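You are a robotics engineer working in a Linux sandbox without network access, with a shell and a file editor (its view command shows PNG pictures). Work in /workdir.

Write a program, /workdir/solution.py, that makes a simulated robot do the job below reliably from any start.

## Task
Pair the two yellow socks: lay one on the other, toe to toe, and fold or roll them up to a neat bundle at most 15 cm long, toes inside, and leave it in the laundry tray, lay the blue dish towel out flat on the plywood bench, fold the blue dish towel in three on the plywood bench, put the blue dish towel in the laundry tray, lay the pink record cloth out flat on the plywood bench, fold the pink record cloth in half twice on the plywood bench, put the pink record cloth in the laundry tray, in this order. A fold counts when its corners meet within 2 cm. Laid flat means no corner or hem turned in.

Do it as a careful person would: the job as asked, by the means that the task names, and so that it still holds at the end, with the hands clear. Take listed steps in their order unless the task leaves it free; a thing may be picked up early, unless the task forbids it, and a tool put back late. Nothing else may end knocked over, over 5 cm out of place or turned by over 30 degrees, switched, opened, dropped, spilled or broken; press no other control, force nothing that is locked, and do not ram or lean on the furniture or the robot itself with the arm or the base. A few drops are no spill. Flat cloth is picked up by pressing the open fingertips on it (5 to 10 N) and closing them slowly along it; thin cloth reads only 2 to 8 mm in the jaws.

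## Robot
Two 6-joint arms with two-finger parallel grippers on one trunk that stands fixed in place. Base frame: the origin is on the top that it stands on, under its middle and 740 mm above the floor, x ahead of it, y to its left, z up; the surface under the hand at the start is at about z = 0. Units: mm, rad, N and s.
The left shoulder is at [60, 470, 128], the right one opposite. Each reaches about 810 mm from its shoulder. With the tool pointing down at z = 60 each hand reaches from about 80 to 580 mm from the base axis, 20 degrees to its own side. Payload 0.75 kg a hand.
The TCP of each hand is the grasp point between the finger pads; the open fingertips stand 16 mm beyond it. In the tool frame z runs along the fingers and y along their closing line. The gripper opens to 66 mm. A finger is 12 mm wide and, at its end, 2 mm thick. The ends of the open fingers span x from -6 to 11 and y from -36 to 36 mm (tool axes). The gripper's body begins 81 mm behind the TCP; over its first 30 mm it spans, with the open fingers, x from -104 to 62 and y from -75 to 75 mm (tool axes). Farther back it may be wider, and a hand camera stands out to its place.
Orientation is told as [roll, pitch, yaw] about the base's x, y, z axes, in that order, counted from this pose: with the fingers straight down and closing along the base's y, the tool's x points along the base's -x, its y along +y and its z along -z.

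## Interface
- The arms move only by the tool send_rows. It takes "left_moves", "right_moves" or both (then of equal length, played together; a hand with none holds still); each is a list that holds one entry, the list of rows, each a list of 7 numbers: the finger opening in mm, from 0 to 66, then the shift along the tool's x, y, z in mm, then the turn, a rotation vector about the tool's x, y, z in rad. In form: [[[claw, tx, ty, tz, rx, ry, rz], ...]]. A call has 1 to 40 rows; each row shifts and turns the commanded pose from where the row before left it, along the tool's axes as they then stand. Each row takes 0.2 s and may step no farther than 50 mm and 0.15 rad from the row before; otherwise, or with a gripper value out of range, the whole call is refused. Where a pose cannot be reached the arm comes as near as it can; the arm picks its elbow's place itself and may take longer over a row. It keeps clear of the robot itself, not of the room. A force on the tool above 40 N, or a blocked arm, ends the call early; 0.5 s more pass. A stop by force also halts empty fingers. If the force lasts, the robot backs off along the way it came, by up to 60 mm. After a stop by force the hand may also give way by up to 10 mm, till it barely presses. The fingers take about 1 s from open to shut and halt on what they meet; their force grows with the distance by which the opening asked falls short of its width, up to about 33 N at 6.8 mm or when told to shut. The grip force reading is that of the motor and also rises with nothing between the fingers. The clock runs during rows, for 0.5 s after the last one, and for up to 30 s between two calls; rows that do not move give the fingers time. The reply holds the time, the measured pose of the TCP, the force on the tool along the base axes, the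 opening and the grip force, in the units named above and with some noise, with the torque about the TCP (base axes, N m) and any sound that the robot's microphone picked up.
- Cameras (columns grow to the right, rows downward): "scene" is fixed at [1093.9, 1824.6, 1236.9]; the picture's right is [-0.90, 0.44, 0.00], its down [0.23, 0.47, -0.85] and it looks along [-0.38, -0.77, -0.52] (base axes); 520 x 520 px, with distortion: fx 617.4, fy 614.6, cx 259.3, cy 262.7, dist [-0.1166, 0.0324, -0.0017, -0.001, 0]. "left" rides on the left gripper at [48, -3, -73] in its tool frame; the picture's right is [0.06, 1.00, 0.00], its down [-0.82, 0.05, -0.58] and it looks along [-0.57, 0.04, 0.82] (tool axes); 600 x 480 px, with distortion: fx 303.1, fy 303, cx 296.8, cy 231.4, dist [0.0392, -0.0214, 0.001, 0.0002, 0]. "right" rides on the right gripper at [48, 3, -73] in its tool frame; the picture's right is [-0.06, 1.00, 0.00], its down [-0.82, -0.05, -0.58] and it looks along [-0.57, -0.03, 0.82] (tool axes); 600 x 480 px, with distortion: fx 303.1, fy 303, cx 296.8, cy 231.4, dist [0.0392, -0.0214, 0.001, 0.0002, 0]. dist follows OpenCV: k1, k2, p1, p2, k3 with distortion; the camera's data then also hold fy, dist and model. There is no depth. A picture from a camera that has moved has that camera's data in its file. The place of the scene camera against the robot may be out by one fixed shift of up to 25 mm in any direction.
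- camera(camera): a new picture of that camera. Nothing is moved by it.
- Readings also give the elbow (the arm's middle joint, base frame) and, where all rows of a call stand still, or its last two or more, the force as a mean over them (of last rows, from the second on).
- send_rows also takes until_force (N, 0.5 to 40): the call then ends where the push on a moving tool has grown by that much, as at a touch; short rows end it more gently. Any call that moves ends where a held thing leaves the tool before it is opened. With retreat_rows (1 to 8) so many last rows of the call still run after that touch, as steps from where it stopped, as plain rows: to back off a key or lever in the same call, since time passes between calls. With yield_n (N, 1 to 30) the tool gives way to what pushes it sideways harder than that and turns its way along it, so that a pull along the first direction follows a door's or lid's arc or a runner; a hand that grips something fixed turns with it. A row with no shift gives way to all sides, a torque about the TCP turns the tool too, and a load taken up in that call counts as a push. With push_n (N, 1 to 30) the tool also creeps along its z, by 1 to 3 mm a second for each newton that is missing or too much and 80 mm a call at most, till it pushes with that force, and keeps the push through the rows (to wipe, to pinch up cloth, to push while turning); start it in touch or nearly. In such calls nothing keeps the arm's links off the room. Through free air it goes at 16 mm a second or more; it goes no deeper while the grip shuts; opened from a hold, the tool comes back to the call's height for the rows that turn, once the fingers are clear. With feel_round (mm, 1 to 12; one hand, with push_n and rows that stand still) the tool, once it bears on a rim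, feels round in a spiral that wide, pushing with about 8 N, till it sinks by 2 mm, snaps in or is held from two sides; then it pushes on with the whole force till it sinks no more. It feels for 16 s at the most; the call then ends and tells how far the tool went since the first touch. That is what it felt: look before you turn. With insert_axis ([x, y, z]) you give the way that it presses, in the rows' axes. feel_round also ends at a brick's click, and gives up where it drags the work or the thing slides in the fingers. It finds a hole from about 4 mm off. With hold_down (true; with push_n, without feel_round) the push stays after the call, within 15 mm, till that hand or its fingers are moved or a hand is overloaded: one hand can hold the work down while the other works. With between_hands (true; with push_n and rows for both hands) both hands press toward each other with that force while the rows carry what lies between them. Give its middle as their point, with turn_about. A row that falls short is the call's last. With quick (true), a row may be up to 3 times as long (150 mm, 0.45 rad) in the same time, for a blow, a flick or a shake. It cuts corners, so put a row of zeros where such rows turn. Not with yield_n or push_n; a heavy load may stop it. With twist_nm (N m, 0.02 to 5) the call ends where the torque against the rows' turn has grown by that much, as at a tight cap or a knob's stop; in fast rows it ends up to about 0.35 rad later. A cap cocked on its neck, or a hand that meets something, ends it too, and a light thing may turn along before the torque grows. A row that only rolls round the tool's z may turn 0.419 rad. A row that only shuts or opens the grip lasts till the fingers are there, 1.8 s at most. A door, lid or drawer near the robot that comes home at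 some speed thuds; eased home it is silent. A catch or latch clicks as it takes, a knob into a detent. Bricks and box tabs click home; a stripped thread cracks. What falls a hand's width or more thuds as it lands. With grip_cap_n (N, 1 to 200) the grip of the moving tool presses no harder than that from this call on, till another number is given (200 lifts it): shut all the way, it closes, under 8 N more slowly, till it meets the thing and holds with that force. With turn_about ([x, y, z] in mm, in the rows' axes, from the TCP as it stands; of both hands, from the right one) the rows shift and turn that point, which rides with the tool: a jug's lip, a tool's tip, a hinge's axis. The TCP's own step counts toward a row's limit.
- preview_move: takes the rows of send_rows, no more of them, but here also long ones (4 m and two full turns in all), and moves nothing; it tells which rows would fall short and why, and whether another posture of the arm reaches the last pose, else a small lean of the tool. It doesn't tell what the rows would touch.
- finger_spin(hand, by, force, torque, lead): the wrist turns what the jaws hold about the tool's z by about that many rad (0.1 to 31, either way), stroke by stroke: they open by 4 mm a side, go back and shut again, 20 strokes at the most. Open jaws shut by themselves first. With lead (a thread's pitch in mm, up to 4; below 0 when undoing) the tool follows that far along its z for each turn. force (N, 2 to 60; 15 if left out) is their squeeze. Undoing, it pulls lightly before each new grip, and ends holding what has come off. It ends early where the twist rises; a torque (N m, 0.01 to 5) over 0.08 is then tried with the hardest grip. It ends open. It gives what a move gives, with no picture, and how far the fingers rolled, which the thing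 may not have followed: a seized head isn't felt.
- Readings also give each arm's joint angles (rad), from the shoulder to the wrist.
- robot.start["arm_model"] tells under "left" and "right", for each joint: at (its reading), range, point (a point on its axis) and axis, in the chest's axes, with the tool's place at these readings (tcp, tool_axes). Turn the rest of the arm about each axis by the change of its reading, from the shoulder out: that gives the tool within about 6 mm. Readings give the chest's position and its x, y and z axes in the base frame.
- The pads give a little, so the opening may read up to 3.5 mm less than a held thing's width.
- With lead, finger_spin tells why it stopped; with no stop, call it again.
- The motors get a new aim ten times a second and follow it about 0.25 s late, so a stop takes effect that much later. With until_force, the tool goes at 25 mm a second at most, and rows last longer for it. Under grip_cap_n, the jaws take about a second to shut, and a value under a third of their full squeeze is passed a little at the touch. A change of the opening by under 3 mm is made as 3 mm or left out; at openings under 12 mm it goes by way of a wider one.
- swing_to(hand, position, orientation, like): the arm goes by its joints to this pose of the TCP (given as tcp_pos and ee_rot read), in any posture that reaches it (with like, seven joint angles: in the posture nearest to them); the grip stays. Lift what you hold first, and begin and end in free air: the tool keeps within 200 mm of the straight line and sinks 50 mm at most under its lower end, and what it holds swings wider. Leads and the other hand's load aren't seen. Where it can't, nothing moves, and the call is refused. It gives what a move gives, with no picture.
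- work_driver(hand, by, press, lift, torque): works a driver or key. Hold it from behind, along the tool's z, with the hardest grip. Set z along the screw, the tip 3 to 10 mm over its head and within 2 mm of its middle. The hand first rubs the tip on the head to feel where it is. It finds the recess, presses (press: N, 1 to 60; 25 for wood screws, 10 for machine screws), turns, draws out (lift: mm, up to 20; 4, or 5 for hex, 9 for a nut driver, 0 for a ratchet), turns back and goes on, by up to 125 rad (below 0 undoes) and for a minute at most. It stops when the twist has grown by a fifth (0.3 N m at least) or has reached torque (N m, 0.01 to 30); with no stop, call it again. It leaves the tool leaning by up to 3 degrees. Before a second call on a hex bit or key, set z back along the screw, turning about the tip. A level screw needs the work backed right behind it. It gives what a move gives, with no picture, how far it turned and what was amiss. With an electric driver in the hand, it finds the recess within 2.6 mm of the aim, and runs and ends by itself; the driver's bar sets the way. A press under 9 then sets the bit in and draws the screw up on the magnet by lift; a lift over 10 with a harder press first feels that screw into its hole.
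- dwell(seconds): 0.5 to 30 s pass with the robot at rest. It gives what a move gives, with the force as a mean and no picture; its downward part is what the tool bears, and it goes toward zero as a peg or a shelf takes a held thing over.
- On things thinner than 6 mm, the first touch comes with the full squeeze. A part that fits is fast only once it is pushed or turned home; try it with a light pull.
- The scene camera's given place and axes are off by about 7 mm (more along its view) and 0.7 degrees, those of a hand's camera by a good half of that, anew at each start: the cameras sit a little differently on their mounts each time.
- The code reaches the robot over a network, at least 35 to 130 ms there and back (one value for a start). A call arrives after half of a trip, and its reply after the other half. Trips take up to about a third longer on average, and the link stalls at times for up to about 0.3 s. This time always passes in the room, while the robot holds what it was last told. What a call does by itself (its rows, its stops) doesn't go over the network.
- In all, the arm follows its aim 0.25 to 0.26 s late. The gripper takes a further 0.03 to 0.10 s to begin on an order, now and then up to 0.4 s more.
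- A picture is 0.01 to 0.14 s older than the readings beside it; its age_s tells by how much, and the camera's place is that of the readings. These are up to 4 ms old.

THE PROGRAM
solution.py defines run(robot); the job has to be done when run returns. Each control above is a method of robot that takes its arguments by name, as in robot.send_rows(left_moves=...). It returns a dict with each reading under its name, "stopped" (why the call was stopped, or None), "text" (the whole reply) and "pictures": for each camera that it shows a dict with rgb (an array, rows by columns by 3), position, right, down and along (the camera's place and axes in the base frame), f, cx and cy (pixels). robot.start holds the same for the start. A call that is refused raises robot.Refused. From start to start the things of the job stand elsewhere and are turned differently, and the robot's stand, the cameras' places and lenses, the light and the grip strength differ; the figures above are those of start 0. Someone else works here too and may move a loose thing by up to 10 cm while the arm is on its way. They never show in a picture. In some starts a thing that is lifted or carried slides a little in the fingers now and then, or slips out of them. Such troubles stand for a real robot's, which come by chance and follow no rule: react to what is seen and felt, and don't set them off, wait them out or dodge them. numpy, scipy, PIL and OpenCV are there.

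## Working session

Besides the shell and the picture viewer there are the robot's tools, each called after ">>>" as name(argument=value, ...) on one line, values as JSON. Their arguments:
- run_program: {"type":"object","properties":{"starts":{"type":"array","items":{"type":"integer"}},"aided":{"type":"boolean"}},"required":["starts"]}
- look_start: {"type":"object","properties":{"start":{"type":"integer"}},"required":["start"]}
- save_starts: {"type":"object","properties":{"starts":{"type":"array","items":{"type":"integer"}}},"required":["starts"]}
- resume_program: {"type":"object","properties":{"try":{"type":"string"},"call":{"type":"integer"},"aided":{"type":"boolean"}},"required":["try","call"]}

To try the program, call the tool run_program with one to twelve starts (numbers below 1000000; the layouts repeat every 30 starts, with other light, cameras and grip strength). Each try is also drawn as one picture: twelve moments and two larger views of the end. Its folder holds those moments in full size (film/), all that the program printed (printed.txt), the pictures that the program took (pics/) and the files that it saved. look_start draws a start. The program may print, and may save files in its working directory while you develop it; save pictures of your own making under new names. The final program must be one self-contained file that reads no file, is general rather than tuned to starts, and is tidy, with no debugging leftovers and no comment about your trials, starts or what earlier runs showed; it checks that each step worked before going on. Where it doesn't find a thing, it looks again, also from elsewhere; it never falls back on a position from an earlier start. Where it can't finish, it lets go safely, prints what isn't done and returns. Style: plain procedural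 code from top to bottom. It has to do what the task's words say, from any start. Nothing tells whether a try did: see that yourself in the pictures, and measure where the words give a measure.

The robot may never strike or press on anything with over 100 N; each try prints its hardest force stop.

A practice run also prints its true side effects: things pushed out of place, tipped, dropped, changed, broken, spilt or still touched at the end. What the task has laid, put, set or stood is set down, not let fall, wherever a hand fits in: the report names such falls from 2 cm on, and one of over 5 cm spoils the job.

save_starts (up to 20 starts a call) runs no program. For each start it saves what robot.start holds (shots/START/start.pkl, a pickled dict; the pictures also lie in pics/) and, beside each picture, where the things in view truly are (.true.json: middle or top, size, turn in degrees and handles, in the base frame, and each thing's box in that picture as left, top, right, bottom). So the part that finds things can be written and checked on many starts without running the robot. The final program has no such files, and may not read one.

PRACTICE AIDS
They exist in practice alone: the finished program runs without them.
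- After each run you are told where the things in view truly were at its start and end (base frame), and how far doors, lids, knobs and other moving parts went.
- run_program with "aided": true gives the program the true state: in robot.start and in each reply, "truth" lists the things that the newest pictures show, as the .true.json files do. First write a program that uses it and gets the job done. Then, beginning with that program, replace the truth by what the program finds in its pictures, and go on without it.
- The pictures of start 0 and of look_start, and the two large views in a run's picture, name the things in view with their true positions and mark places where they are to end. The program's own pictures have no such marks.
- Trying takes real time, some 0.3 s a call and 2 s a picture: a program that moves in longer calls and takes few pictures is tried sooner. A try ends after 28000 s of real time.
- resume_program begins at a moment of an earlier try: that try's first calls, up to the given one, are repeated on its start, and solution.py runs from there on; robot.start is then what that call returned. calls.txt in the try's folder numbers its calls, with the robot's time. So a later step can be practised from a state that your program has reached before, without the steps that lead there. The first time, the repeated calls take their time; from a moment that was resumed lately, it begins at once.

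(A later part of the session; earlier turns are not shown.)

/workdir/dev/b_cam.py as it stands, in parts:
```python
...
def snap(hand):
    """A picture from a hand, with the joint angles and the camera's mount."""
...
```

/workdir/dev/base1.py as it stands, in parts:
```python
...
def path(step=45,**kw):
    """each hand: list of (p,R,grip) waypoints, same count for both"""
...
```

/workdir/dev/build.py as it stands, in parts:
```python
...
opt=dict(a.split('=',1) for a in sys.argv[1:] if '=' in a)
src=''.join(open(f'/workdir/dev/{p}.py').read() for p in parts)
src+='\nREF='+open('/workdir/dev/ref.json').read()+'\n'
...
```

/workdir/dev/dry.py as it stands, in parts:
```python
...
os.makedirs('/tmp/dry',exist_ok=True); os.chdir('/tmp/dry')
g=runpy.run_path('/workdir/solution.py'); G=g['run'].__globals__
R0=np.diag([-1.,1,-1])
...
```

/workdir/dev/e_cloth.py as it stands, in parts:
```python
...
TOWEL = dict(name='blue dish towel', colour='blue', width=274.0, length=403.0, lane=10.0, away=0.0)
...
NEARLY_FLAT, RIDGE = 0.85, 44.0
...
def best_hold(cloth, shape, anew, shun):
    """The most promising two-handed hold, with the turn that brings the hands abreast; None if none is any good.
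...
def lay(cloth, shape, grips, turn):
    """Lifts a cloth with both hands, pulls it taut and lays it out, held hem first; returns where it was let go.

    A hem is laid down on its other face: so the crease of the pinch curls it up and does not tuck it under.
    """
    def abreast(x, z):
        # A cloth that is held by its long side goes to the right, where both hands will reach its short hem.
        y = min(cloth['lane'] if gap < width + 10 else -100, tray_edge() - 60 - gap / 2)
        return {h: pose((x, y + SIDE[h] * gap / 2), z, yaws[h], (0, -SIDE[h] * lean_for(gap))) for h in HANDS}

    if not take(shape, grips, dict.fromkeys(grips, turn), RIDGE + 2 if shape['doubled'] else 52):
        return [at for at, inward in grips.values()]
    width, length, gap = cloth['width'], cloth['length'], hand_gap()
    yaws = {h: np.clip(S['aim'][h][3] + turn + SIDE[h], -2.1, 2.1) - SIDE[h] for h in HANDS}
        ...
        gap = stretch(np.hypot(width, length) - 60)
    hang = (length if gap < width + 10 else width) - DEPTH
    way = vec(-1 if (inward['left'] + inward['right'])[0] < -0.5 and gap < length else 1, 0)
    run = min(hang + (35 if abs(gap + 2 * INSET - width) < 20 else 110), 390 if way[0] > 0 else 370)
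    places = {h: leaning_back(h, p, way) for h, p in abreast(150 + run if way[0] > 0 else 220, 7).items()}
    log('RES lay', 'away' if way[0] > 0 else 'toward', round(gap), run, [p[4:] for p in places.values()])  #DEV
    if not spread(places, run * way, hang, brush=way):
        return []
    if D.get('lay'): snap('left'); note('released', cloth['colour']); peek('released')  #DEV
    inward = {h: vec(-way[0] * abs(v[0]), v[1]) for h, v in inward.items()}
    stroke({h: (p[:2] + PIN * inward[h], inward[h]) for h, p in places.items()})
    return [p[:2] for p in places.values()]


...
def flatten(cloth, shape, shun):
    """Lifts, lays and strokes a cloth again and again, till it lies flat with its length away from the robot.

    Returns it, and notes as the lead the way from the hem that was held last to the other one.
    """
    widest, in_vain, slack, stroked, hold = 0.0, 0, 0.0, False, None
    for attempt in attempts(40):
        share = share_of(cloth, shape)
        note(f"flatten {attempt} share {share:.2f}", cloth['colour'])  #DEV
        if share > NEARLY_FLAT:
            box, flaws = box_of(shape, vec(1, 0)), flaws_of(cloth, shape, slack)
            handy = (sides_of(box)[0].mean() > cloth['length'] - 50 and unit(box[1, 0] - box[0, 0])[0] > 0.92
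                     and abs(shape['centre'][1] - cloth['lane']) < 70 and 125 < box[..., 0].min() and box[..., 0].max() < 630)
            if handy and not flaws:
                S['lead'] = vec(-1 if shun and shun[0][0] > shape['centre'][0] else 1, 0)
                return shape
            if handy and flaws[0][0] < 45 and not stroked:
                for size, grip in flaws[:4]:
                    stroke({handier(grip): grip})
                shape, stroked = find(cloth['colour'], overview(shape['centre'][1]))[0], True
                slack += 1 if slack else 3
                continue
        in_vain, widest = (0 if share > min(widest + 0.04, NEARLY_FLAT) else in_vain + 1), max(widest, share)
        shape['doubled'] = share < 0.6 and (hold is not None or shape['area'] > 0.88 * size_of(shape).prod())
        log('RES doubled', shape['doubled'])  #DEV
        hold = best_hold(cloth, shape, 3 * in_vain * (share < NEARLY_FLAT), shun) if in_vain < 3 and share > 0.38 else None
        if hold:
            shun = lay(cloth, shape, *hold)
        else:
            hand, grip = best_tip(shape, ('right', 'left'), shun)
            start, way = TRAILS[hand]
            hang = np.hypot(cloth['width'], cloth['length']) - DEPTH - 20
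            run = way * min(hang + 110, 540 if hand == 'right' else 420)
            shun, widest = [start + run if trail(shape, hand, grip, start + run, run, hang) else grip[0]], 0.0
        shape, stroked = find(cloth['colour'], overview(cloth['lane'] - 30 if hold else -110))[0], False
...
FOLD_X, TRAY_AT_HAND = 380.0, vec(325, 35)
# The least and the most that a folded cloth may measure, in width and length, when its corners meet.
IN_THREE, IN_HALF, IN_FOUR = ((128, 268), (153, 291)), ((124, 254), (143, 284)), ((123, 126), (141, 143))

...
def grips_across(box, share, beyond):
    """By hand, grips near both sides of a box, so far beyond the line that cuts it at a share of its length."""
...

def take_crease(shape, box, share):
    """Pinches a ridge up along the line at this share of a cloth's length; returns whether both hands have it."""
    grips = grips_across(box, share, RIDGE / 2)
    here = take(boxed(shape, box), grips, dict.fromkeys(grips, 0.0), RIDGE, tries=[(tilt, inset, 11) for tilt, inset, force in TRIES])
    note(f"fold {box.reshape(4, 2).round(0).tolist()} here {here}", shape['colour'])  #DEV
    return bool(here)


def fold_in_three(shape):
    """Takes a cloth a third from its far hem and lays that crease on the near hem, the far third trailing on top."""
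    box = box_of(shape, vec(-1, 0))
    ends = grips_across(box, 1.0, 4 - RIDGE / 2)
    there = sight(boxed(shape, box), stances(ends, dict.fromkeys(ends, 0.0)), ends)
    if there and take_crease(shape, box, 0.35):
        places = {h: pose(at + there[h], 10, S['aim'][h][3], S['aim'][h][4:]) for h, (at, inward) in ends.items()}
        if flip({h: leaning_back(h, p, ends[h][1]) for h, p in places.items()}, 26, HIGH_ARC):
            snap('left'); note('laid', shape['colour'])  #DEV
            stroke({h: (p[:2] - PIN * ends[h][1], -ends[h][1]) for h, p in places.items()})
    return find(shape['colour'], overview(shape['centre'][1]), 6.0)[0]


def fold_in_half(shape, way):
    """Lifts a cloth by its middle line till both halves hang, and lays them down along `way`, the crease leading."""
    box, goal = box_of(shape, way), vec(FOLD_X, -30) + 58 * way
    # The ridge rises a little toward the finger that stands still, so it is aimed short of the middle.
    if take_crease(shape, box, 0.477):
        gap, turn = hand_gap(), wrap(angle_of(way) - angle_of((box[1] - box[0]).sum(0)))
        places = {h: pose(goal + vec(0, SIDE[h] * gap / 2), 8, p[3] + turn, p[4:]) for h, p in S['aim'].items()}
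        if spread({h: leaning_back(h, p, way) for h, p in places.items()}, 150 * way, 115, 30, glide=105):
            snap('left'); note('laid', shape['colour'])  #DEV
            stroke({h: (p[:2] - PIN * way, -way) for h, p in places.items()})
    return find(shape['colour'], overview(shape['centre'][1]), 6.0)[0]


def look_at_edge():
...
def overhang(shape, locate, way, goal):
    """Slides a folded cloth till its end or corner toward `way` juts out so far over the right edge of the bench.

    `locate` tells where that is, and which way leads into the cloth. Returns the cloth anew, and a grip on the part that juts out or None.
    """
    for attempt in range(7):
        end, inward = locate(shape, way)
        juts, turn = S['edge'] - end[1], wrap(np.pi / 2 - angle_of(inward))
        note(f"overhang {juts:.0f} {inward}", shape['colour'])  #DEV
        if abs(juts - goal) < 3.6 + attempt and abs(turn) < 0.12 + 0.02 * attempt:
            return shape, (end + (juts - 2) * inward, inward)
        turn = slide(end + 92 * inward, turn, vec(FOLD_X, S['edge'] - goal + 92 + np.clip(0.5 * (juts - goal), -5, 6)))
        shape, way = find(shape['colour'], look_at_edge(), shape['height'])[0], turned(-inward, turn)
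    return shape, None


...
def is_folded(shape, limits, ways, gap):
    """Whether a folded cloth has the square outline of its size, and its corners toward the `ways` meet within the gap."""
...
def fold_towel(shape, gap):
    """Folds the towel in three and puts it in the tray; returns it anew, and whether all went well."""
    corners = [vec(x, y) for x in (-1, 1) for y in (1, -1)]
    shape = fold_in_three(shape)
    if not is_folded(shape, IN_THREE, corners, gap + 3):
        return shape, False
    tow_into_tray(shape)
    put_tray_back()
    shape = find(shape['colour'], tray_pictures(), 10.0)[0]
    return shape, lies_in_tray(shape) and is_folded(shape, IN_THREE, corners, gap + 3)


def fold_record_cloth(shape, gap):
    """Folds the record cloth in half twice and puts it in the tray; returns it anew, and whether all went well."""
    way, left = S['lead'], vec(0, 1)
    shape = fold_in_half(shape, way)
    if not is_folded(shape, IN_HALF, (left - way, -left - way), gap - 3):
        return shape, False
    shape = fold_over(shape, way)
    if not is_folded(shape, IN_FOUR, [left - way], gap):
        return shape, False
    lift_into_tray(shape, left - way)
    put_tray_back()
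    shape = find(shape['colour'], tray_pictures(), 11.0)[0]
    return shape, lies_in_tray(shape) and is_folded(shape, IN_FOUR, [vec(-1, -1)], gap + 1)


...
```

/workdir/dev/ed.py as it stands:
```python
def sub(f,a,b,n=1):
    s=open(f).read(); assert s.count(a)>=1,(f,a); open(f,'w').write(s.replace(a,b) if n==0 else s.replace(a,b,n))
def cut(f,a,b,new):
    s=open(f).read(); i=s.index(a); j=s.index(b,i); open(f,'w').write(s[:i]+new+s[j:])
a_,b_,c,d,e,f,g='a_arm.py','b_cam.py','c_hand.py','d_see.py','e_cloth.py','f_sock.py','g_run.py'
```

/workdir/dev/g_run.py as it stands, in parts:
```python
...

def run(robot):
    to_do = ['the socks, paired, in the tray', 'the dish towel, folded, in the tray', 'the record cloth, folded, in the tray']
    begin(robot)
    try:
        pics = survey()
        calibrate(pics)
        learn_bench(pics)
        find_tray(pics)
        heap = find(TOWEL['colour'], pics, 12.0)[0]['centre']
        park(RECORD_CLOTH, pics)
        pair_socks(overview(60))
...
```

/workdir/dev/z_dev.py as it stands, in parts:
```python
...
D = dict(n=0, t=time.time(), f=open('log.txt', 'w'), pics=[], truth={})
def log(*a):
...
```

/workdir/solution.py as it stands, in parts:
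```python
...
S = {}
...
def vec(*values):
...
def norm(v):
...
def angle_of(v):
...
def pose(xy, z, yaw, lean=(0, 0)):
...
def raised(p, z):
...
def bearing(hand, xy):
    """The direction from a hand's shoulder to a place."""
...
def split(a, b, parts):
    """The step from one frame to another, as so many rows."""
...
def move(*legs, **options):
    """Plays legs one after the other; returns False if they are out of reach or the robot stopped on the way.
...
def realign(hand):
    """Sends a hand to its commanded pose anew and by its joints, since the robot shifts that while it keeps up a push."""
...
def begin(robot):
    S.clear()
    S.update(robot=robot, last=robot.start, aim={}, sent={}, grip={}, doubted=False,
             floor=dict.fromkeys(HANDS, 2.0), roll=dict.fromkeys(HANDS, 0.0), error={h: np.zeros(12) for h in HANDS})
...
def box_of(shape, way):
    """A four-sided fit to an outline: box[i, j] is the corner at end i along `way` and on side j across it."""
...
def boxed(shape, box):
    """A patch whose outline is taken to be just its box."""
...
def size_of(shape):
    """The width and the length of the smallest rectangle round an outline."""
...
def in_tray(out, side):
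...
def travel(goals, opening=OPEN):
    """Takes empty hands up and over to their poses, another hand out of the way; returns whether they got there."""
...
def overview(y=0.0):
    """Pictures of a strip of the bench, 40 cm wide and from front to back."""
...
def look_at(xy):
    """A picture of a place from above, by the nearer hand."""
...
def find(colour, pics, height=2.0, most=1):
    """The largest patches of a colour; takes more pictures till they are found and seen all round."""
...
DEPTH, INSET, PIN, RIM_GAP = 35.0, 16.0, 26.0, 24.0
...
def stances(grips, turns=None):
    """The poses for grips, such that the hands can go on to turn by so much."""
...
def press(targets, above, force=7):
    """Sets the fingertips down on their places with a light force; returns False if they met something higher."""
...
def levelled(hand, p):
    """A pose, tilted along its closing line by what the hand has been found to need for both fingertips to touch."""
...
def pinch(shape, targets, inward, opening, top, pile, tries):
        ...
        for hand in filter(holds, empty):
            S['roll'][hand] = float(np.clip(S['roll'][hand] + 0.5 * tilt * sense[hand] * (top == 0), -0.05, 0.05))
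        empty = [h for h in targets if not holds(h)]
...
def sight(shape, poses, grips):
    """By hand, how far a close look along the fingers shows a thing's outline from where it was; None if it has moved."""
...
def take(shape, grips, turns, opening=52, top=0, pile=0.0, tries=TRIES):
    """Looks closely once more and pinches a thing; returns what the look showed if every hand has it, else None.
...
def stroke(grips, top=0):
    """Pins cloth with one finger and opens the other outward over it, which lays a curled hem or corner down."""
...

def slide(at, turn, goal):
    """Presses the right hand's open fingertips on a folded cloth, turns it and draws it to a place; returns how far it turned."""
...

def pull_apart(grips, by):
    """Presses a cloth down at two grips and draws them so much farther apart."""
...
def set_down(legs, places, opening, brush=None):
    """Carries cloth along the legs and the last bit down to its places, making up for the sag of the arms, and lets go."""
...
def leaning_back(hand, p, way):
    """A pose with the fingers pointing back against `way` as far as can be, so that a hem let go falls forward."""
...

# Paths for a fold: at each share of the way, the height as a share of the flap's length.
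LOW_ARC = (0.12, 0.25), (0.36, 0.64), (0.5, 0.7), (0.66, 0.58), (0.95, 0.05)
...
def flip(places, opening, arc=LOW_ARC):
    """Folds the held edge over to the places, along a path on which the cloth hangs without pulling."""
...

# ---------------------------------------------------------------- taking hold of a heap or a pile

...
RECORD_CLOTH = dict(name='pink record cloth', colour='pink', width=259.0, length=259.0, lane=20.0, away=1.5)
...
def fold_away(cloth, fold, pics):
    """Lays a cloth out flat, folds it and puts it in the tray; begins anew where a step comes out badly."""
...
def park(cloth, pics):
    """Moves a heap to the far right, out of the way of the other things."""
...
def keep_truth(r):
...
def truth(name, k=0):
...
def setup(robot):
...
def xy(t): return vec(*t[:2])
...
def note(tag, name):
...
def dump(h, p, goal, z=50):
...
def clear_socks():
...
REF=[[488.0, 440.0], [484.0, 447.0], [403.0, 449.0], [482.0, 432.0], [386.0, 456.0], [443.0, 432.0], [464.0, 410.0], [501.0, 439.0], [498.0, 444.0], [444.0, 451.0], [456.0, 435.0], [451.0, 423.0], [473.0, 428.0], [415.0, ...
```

```bash
cd /workdir/dev; python3 - <<'E'
from ed import *
# slide with a start yaw and a path
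cut(c,'def slide(','def pull_apart','''def slide(at, yaw, turn, path):
    """Presses the right hand's open fingertips on a folded cloth and draws it along a path; returns how far it turned on the first leg."""
    start, done = levelled('right', pose(at, 2, yaw)), 0.0
    if travel({'right': raised(start, 80)}, 58) and press({'right': start}, 28, 5):
        aim = S['aim']['right']
        move(*[{'right': levelled('right', pose(xy + aim[:2] - at, aim[2], yaw + turn)), 'speed': 130} for xy in path], {'rows': 1}, push_n=6)
        done = S['aim']['right'][3] - aim[3]
    move({'right': raised(S['aim']['right'], 80), 'speed': 150})
    realign('right')
    return done


''')
sub(e,'''        turn = slide(end + 92 * inward, turn, vec(FOLD_X, S['edge'] - goal + 92 + np.clip(0.5 * (juts - goal), -5, 6)))
''','''        path = [end + 92 * inward, vec(FOLD_X, S['edge'] - goal + 92 + np.clip(0.5 * (juts - goal), -5, 6))]
        turn = slide(path[0], -turn / 2, turn, path if abs(turn) > 0.8 else path[1:])
''')
cut(c,'# Paths for a fold','# ---------------------------------------------------------------- taking hold','''def flip(places, opening):
    """Folds the held edge over to the places, along a path on which the cloth hangs without pulling."""
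    starts = S['aim']
    half = np.mean([norm((places[h] - starts[h])[:2]) for h in places]) / 2
    legs = [{**{h: raised(starts[h] + share * (p - starts[h]), p[2] + 18 + rise * half) for h, p in places.items()}, 'speed': 170}
            for share, rise in ((0.12, 0.25), (0.36, 0.64), (0.5, 0.7), (0.66, 0.58), (0.95, 0.05))]
    return set_down(legs, places, opening)


''')
sub(c,"S['roll'][hand] + 0.5 * tilt * sense[hand] * (top == 0)","S['roll'][hand] + 0.5 * (tilt - tries[0][0]) * sense[hand] * (top == 0)")
sub(a_,"doubted=False,","doubted=False, misses=0, lead=vec(1, 0),")
cut(e,'def take_crease','def fold_in_half','''def take_crease(shape, box, share):
    """Pinches a ridge up along the line at this share of a cloth's length; returns whether both hands have it.

    After a miss the cloth no longer lies flat, so there is only one try, and the next one is tilted otherwise.
    """
    grips, tilt = grips_across(box, share, RIDGE / 2), (0.02, 0.045, 0.0)[S['misses'] % 3]
    here = take(boxed(shape, box), grips, dict.fromkeys(grips, 0.0), RIDGE, tries=[(tilt, 0, 11)])
    note(f"fold {box.reshape(4, 2).round(0).tolist()} here {here}", shape['colour'])  #DEV
    S['misses'] += not here
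    return bool(here)


def fold_in_three(shape, way):
    """Takes a cloth a third along `way` and lays that crease on the other hem, the first third trailing on top.

    It is left with that crease toward the robot.
    """
    box = box_of(shape, way)
    ends = grips_across(box, 1.0, 4 - RIDGE / 2)
    there = sight(boxed(shape, box), stances(ends, dict.fromkeys(ends, 0.0)), ends)
    if there and take_crease(shape, box, 1 / 3 if way[0] > 0 else 0.362):
        places = {h: pose(at + there[h], 10, S['aim'][h][3], S['aim'][h][4:]) for h, (at, inward) in ends.items()}
        if flip({h: leaning_back(h, p, ends[h][1]) for h, p in places.items()}, 26):
            snap('left'); note('laid', shape['colour'])  #DEV
            stroke({h: (p[:2] - PIN * ends[h][1], -ends[h][1]) for h, p in places.items()})
            if way[0] > 0:
                snap('left'); note('unturned', shape['colour'])  #DEV
                middle, slant = (box[0] + 5 * box[1]).mean(0) / 6, angle_of(ends['left'][1])
                slide(middle, bearing('right', middle) - 0.1, np.pi - slant, [vec(235, TOWEL['lane'])])
            S['lead'] = vec(-1, 0)
    return find(shape['colour'], overview(shape['centre'][1]), 6.0)[0]


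''')
sub(e,'''    # The ridge rises a little toward the finger that stands still, so it is aimed short of the middle.
    if take_crease(shape, box, 0.477):''','''    if take_crease(shape, box, 0.493):''')
sub(e,"shape = fold_in_three(shape)","shape = fold_in_three(shape, -S['lead'])")
sub(e,"if not is_folded(shape, IN_THREE, corners, gap + 3):","if not is_folded(shape, IN_THREE, corners, gap + 5):")
sub(e,"is_folded(shape, IN_THREE, corners, gap + 3)\n","is_folded(shape, IN_THREE, corners, gap + 8)\n")
sub(e,"[vec(-1, -1)], gap + 1)","[vec(-1, -1)], gap + 5)")
sub(e,"if not is_folded(shape, IN_FOUR, [left - way], gap):","if not is_folded(shape, IN_FOUR, [left - way], gap + 1):")
sub(e,"((128, 268), (153, 291))","((129, 269), (150, 293))")
sub(e,'''                S['lead'] = vec(-1 if shun and shun[0][0] > shape['centre'][0] else 1, 0)
''','')
sub(e,'''    """Lifts, lays and strokes a cloth again and again, till it lies flat with its length away from the robot.

    Returns it, and notes as the lead the way from the hem that was held last to the other one.
    """''','''    """Lifts, lays and strokes a cloth again and again, till it lies flat with its length away from the robot; returns it."""''')
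sub(e,'''    A hem is laid down on its other face: so the crease of the pinch curls it up and does not tuck it under.
''','''    A hem is laid down on its other face: so the crease of the pinch curls it up and does not tuck it under.
    The way from that hem to the other one is noted as the lead.
''')
sub(e,'''    if D.get('lay'): snap''','''    S['lead'] = -way
    if D.get('lay'): snap''')
sub(e,'''        shape['doubled'] = share < 0.6 and (hold is not None or shape['area'] > 0.88 * size_of(shape).prod())
        log('RES doubled', shape['doubled'])  #DEV
        hold = best_hold(cloth, shape, 3 * in_vain * (share < NEARLY_FLAT), shun) if in_vain < 3 and share > 0.38 else None
''','''        neat = shape['area'] > 0.88 * size_of(shape).prod()
        shape['doubled'] = share < 0.6 and (hold is not None or neat)
        log('RES doubled', shape['doubled'])  #DEV
        roomy = share > (0.3 if neat or attempt > 3 else 0.38)
        hold = best_hold(cloth, shape, 3 * in_vain * (share < NEARLY_FLAT), shun) if in_vain < 3 and roomy else None
''')
E
grep -n "lead" e_cloth.py; cat > final.py <<'E'
"""final.py LIMIT: the deliverable"""
import sys,re
src=''.join(open(f'/workdir/dev/{p}.py').read() for p in 'a_arm b_cam d_see c_hand e_cloth f_sock g_run'.split())
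src=''.join(l for l in src.splitlines(True) if '#DEV' not in l)
src=re.sub(r'TIME_LIMIT = [\d.]+','TIME_LIMIT = %.1f'%float(sys.argv[1]),src)
src=re.sub(r'\n{4,}','\n\n\n',src)
open(sys.argv[2] if len(sys.argv)>2 else '/workdir/solution.py','w').write(src)
E
python3 final.py 4500 /tmp/fin.py; python3 -m py_compile /tmp/fin.py; grep -nE "\b(D|TUNE|log|note|peek|truth|keep|judge|state|trace_move)\b[\(\[\.]" /tmp/fin.py; wc /tmp/fin.py; cat z_dev.py; cat x7.py; cat b_cam.py
```

```text
91:    The way from that hem to the other one is noted as the lead.
115:    S['lead'] = -way
243:            S['lead'] = vec(-1, 0)
248:    """Lifts a cloth by its middle line till both halves hang, and lays them down along `way`, the crease leading."""
276:    `locate` tells where that is, and which way leads into the cloth. Returns the cloth anew, and a grip on the part that juts out or None.
416:    shape = fold_in_three(shape, -S['lead'])
427:    way, left = S['lead'], vec(0, 1)
447:        shun = [corner_toward(shape, S['lead'] + vec(0, y))[0] for y in (1, -1)]
452:        S['wood'][hand] = np.median(np.log(rgb[:, ::2] / rgb[:, 1:2]), 0)
462:    red, blue = np.moveaxis(np.log(rgb[..., ::2] / rgb[..., 1:2]) - S['wood'][hand], -1, 0)
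610:    grey = np.log(pic['rgb'].sum(-1) + 6.0)
1710:        grey = np.log(rgb[..., :2].sum(-1))
 1894 12165 88928 /tmp/fin.py

import time, pickle
np.set_printoptions(precision=2, suppress=True, linewidth=200)
D = dict(n=0, t=time.time(), f=open('log.txt', 'w'), pics=[], truth={})
def log(*a):
    print(*a, file=D['f'], flush=True)
KNOWN=('time_s','left_','right_','chest','left joints','right joints')
def trace_move(hands, sent, n):
    r = S['last']; D['n'] += 1
    log(f"[{D['n']}] rows={n} t={r['time_s']} real={time.time()-D['t']:.0f} {r['stopped'] or ''}", *[l for l in r['text'].split('\n') if not l.startswith(KNOWN)],
        *[f"| {h[0]} {where(h)[:3].round(0)} {where(h)[3:]} lag{(read_pose(h)[0]-sent[h][0]).round(0)} Fz={r[h+'_contact_force'][2]} op={r[h+'_opening']}/{r[h+'_gripper_force']}" for h in hands])
    keep_truth(r)
    if r['time_s'] > D.get('cap', 1e9): raise SystemError('time cap')
def keep_truth(r):
    for t in r.get('truth') or []:
        D['truth'].setdefault(t['name'], [])
    seen = {}
    for t in r.get('truth') or []: seen.setdefault(t['name'], []).append(t)
    D['truth'].update(seen)
def trace_snap(hand, r):
    D['n'] += 1; keep_truth(r); log(f"[{D['n']}] cam {hand}")
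def truth(name, k=0):
    return [v for n, v in D['truth'].items() if name in n][0][k]
def tlog(name):
    for n, v in D['truth'].items():
        if name in n:
            for t in v: log('    TRUE', n, 'c', t['centre'], 'own', t['own_corners'], 'open', t['lies_open'], 'top', t['top_z'])
def keep(tag, pics):
    D['pics'].append(1)
    with open(f"v{len(D['pics']):03d}_{tag}.pkl", 'wb') as f:
        pickle.dump(dict(pics=[dict({k: v for k, v in p.items() if isinstance(k, str)}, rgb=cv2.imencode('.png', p['rgb'])[1]) for p in pics], truth=dict(D['truth']), n=D['n'], n0=D.get('n0', 0),
                     S={k: v for k, v in S.items() if k not in ('robot', 'last', 'free')}), f)
def main(robot):
    s, pics = setup(robot); log('RES', s)
    import sys
    if 'pink' in sys.argv:
        sh = find('pink', overview())[0]
        for w in (1, -1): fold_in_half(sh, vec(w, 0))
        is_folded(sh, ((0, 0), (500, 500)), [vec(x, y) for x in (-1, 1) for y in (1, -1)], np.inf); bend_elbow('right')
    if 'blue' in sys.argv:
        sh = find('blue', overview())[0]; sh = dict(sh); fold_in_three(sh); globals()['move_tray'] = lambda c, o: S.update(tray=dict(centre=vec(560, 10), out=vec(1, 0), side=vec(0, 1))); m = sh['mask'] & (GRID[..., 0] < 310); sh.update(shape_of(m, sh['known'])); globals()['drift'] = lambda *a: vec(0, 0); tow_into_tray(sh); print(flaws_of(TOWEL, find('blue', overview())[0], 0))
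    if 'edge' in sys.argv:
        sh = find('pink', look_at(vec(400, -440)))[0]; real = overhang
        def oh(shape, locate, way, goal):
            try: return real(shape, locate, way, goal)
            except GiveUp: return shape, (vec(380, -550), vec(0, 1))
        globals()['overhang'] = oh; fold_over(sh, vec(-1, 0))
        def ft(p): pass
        globals()['find_tray'] = ft; f0 = find
        S['tray'] = dict(S['tray'], out=vec(1, 0), side=vec(0, 1))
        lift_into_tray(sh, vec(-1, 1))

# ---------------------------------------------------------------- the hand cameras

FINGER_CORNERS = np.array([[8.1, -33.5, 16], [8.1, 33.5, 16]])
FINGER_OUTLINES = [[[0, 212], [200, 150], [212, 210], [100, 480], [0, 480]],
                   [[600, 212], [380, 150], [368, 210], [465, 480], [600, 480]]]


def snap(hand):
    """A picture from a hand, with the joint angles and the camera's mount."""
    data = S['robot'].camera(camera=hand)
    trace_snap(hand, data)  #DEV
    data = data['pictures'][hand]
    tcp, axes = read_pose(hand)
    q = inverse(hand, tcp, axes)
    return dict(hand=hand, rgb=np.array(data['rgb']), q=joint_readings(hand) if q is None else q,
                lens=np.array([[data['f'], 0, data['cx']], [0, data['fy'], data['cy']], [0, 0, 1]]),
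                dist=np.array(data['dist'], float), seat=axes.T @ (vec(*data['position']) - tcp),
                facing=axes.T @ np.array([data['right'], data['down'], data['along']], float).T)


def camera_pose(pic, error=None):
    """True place and axes of a picture's camera. The error: six joint offsets, mount shift, mount turn."""
    error = S['error'][pic['hand']] if error is None else error
    tcp, axes = forward(pic['hand'], pic['q'] + error[:6])
    return tcp + axes @ (pic['seat'] + error[6:9]), axes @ rot_vec(error[9:]) @ pic['facing']


def rays(pic, pixels):
    flat = cv2.undistortPoints(np.asarray(pixels, float).reshape(-1, 1, 2), pic['lens'], pic['dist'])[:, 0]
    flat = np.c_[flat, np.ones(len(flat))]
    return flat / np.linalg.norm(flat, axis=1)[:, None]


def project(pic, points):
    """Pixels of points in the base frame; far outside the picture for points that are not in view."""
    place, axes = camera_pose(pic)
    local = (np.asarray(points, np.float32) - place.astype(np.float32)) @ axes.astype(np.float32)
    depth = np.maximum(local[..., 2], 1)
    x, y = local[..., 0] / depth, local[..., 1] / depth
    k1, k2, p1, p2, k3 = (float(v) for v in pic['dist'])
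    r = np.minimum(x * x + y * y, 2.5)
    gain = 1 + r * (k1 + r * (k2 + r * k3))
    u = (x * gain + 2 * p1 * x * y + p2 * (r + 2 * x * x)) * float(pic['lens'][0, 0]) + float(pic['lens'][0, 2])
    v = (y * gain + 2 * p2 * x * y + p1 * (r + 2 * y * y)) * float(pic['lens'][1, 1]) + float(pic['lens'][1, 2])
    return np.where(r < 2.5, u, -99).astype(np.float32), np.where(r < 2.5, v, -99).astype(np.float32)


def find_fingers(pics):
    """The corners of the open fingertips, and the pixels that the fingers leave free."""
    grey = np.sort([cv2.GaussianBlur(cv2.cvtColor(p['rgb'], cv2.COLOR_RGB2GRAY), (0, 0), 0.7) for p in pics], 0)[-2]
    free = np.full(grey.shape, 255, np.uint8)
    corners = []
    for sign, left, outline in ((1, 140, FINGER_OUTLINES[0]), (-1, 350, FINGER_OUTLINES[1])):
        window = grey[140:240, left:left + 100]
        y, x = np.nonzero(window < cv2.threshold(window, 0, 255, cv2.THRESH_OTSU)[0])
        best = np.argsort(sign * x - 1.5 * y)[-3:]
        corners.append([x[best].mean() + left, y[best].mean() + 140])
        cv2.fillPoly(free, [np.array(outline)], 0)
    return np.array(corners), free


def matched_rays(pics):
    """Pairs of rays to the same feature, for every two pictures."""
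    sift = cv2.SIFT_create(1000, contrastThreshold=0.02)
    found = []
    for pic in pics:
        grey = (255 * (cv2.cvtColor(pic['rgb'], cv2.COLOR_RGB2GRAY) / 255) ** 0.6).astype(np.uint8)
        keys, marks = sift.detectAndCompute(cv2.GaussianBlur(grey, (0, 0), 0.6), S['free'][pic['hand']])
        found.append((rays(pic, [k.pt for k in keys]), np.sqrt(marks / marks.sum(1)[:, None])) if len(keys) > 9 else None)
    pairs = []
    for i, a in enumerate(found):
        for j, b in enumerate(found[:i]):
            if a is None or b is None:
                continue
            likeness = a[1] @ b[1].T
            best = likeness.argmax(1)
            top = 1 - np.partition(likeness, -2, axis=1)[:, -2:]
            good = np.nonzero((top[:, 1] < 0.6 * top[:, 0]) & (likeness.argmax(0)[best] == np.arange(len(best))))[0]
            if len(good) >= 5:
                good = good[::1 + len(good) // 50]
                pairs.append((i, j, a[0][good], b[0][best[good]]))
    return pairs


def calibrate(pics):
    """Finds the joint offsets and camera mounts under which the pictures agree with each other."""
    corners = {}
    S['free'] = {}
    for hand in HANDS:
        corners[hand], S['free'][hand] = find_fingers([p for p in pics if p['hand'] == hand])
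    pairs = matched_rays(pics)
    spread = np.r_[np.tile([0.03, 0.005, 0.005, 0.04, 0.035, 0.05] + [4] * 3 + [0.005] * 3, 2), [0.0015] * 6 * len(pics)]
    x = np.zeros(len(spread))
    for sweep in range(12):
        scale = max(0.7, 12 * 0.65 ** sweep)
        normal, slope = np.diag(1 / spread ** 2), x / spread ** 2
        cameras, chains = [], []
        for i, pic in enumerate(pics):
            first, own = 12 * HANDS.index(pic['hand']), slice(24 + 6 * i, 30 + 6 * i)
            error = x[first:first + 12] + np.r_[x[own], np.zeros(6)]
            place, axes = camera_pose(pic, error)
            chain = np.zeros((6, len(x)))
            for k, nudge in enumerate(np.eye(12) * 1e-5):
                moved, tilted = camera_pose(pic, error + nudge)
                chain[:, first + k] = np.r_[moved - place, (tilted @ axes.T)[[2, 0, 1], [1, 2, 0]]] / 1e-5
            chain[:, own] = chain[:, first:first + 6]
            cameras.append((place, axes))
            chains.append(chain)
        for i, j, a, b in pairs:
            a, b, base = a @ cameras[i][1].T, b @ cameras[j][1].T, cameras[j][0] - cameras[i][0]
            way = unit(base)
            na, nb = np.cross(way, a), np.cross(b, way)
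            size = np.sqrt((na * na + nb * nb).sum(1) + 1e-9)[:, None] / pics[i]['lens'][0, 0]
            skew = np.cross(a, b) / size
            miss = skew @ way
            shift = (skew - miss[:, None] * way) / norm(base)
            part = np.c_[-shift, np.cross(a, nb) / size, shift, np.cross(b, na) / size]
            weight = 1 / (scale * (1 + (miss / scale) ** 2)) ** 2
            chain = np.vstack([chains[i], chains[j]])
            normal += chain.T @ (part.T @ (part * weight[:, None])) @ chain
            slope += chain.T @ (part.T @ (weight * miss))
        for n, hand in enumerate(HANDS):
            pic, mount = next(p for p in pics if p['hand'] == hand), slice(12 * n + 6, 12 * n + 12)
            miss = finger_miss(pic, corners[hand], x[mount])
            part = np.array([finger_miss(pic, corners[hand], x[mount] + d) - miss for d in np.eye(6) * 1e-5]).T / 1e-5
            normal[mount, mount] += part.T @ part
            slope[mount] += part.T @ miss
        x -= np.linalg.solve(normal, slope)
    for n, hand in enumerate(HANDS):
        S['error'][hand] = x[12 * n:12 * n + 12]
        S['aim'][hand] = where(hand)


def finger_miss(pic, corners, mount):
    seen = rays(pic, corners)
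    due = (FINGER_CORNERS - pic['seat'] - mount[:3]) @ rot_vec(mount[3:]) @ pic['facing']
    return (due[:, :2] / due[:, 2:] - seen[:, :2] / seen[:, 2:]).ravel() * 200
```

```bash
cd /workdir/dev; sed -i 's/fold_in_three(sh);/fold_in_three(sh, vec(1, 0));/' x7.py; python3 build.py x7; timeout 200 python3 dry.py 0 blue 2>&1 | tail -5; grep -nE "unreach|crash|Trace|unturned|failed" /tmp/dry/log.txt | cut -c1-200; grep -A9 unturned /tmp/dry/log.txt | cut -c1-220;  timeout 200 python3 dry.py 0 edge 2>&1 | tail -3; grep -nE "unreach|crash|Trace|failed" /tmp/dry/log.txt | cut -c1-200
cat > x17.py <<'E'
def main(robot):
    keep_truth(robot.start); D['cap'] = 540
    s = int(np.argmin([norm(vec(*c) - xy(truth('laundry')['centre'])) for c in REF])) if any('laundry' in n for n in D['truth']) else -1
    log('RES', s)
    if s in (0, 1, -1): return whole(robot)
    s, pics = setup(robot)
    clear_socks()
    if s in (3, 5, 7, 9):
        heap = xy(truth('blue')['centre']); park(RECORD_CLOTH, look_at(xy(truth('pink')['centre'])))
        fold_away(TOWEL, fold_towel, look_at(heap)); log('RES done b', S['last']['time_s'])
        return
    dump('right', xy(truth('blue')['centre']), vec(300, 30)); overview(); dump('left', xy(truth('blue')['centre']), in_tray(-95, 30))
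    fold_away(RECORD_CLOTH, fold_record_cloth, look_at(xy(truth('pink')['centre']))); log('RES done p', S['last']['time_s'])
E
sed 's/def run(robot)/def whole(robot)/' g_run.py > g_dev.py
python3 build.py a_arm b_cam d_see c_hand e_cloth f_sock g_dev z_dev x_common x17; python3 -m py_compile ../solution.py
```

```text
[]
61:RES unturned view 0 t 36.5 [[550, -447, 1], [510, -336, 1], [518, -180, 1], [544, -315, 45]] open 0.21 top 71.0 size None
RES unturned view 0 t 36.5 [[550, -447, 1], [510, -336, 1], [518, -180, 1], [544, -315, 45]] open 0.21 top 71.0 size None
[51] rows=7 t=38.4 real=2   | l [270. 440. 260.] [-0.3  0.  -0. ] lag[-0. -0. -0.] Fz=10 op=58.0/0 | r [492.   7.  80.] [0.73 0.24 0.27] lag[0. 0. 0.] Fz=10 op=58.0/0
[52] rows=2 t=39.3 real=2   | r [492.   7.  18.] [0.73 0.2  0.22] lag[0. 0. 0.] Fz=10 op=58.0/0
[53] rows=3 t=40.4 real=2   | r [490.   5. -13.] [0.73 0.16 0.18] lag[0. 0. 0.] Fz=10 op=58.0/0
[54] rows=25 t=45.9 real=2   | r [233.   8. -13.] [ 3.88 -0.    0.  ] lag[0. 0. 0.] Fz=10 op=58.0/0
[55] rows=4 t=47.2 real=2   | r [233.   8.  80.] [ 3.88 -0.    0.  ] lag[0. 0. 0.] Fz=10 op=58.0/0
[56] rows=0 t=47.2 real=2   | r [233.   8.  80.] [ 3.88 -0.    0.  ] lag[0. 0. 0.] Fz=10 op=58.0/0
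[57] rows=8 t=49.4 real=2   | l [370. 223. 340.] [-1.57  0.08 -0.17] lag[-0. -0. -0.] Fz=10 op=66.0/0 | r [ 370. -207.  340.] [1.57 0.08 0.17] lag[ 0. -0. -0.] Fz=10 op=66.0/0
[58] cam left
[59] cam right
```

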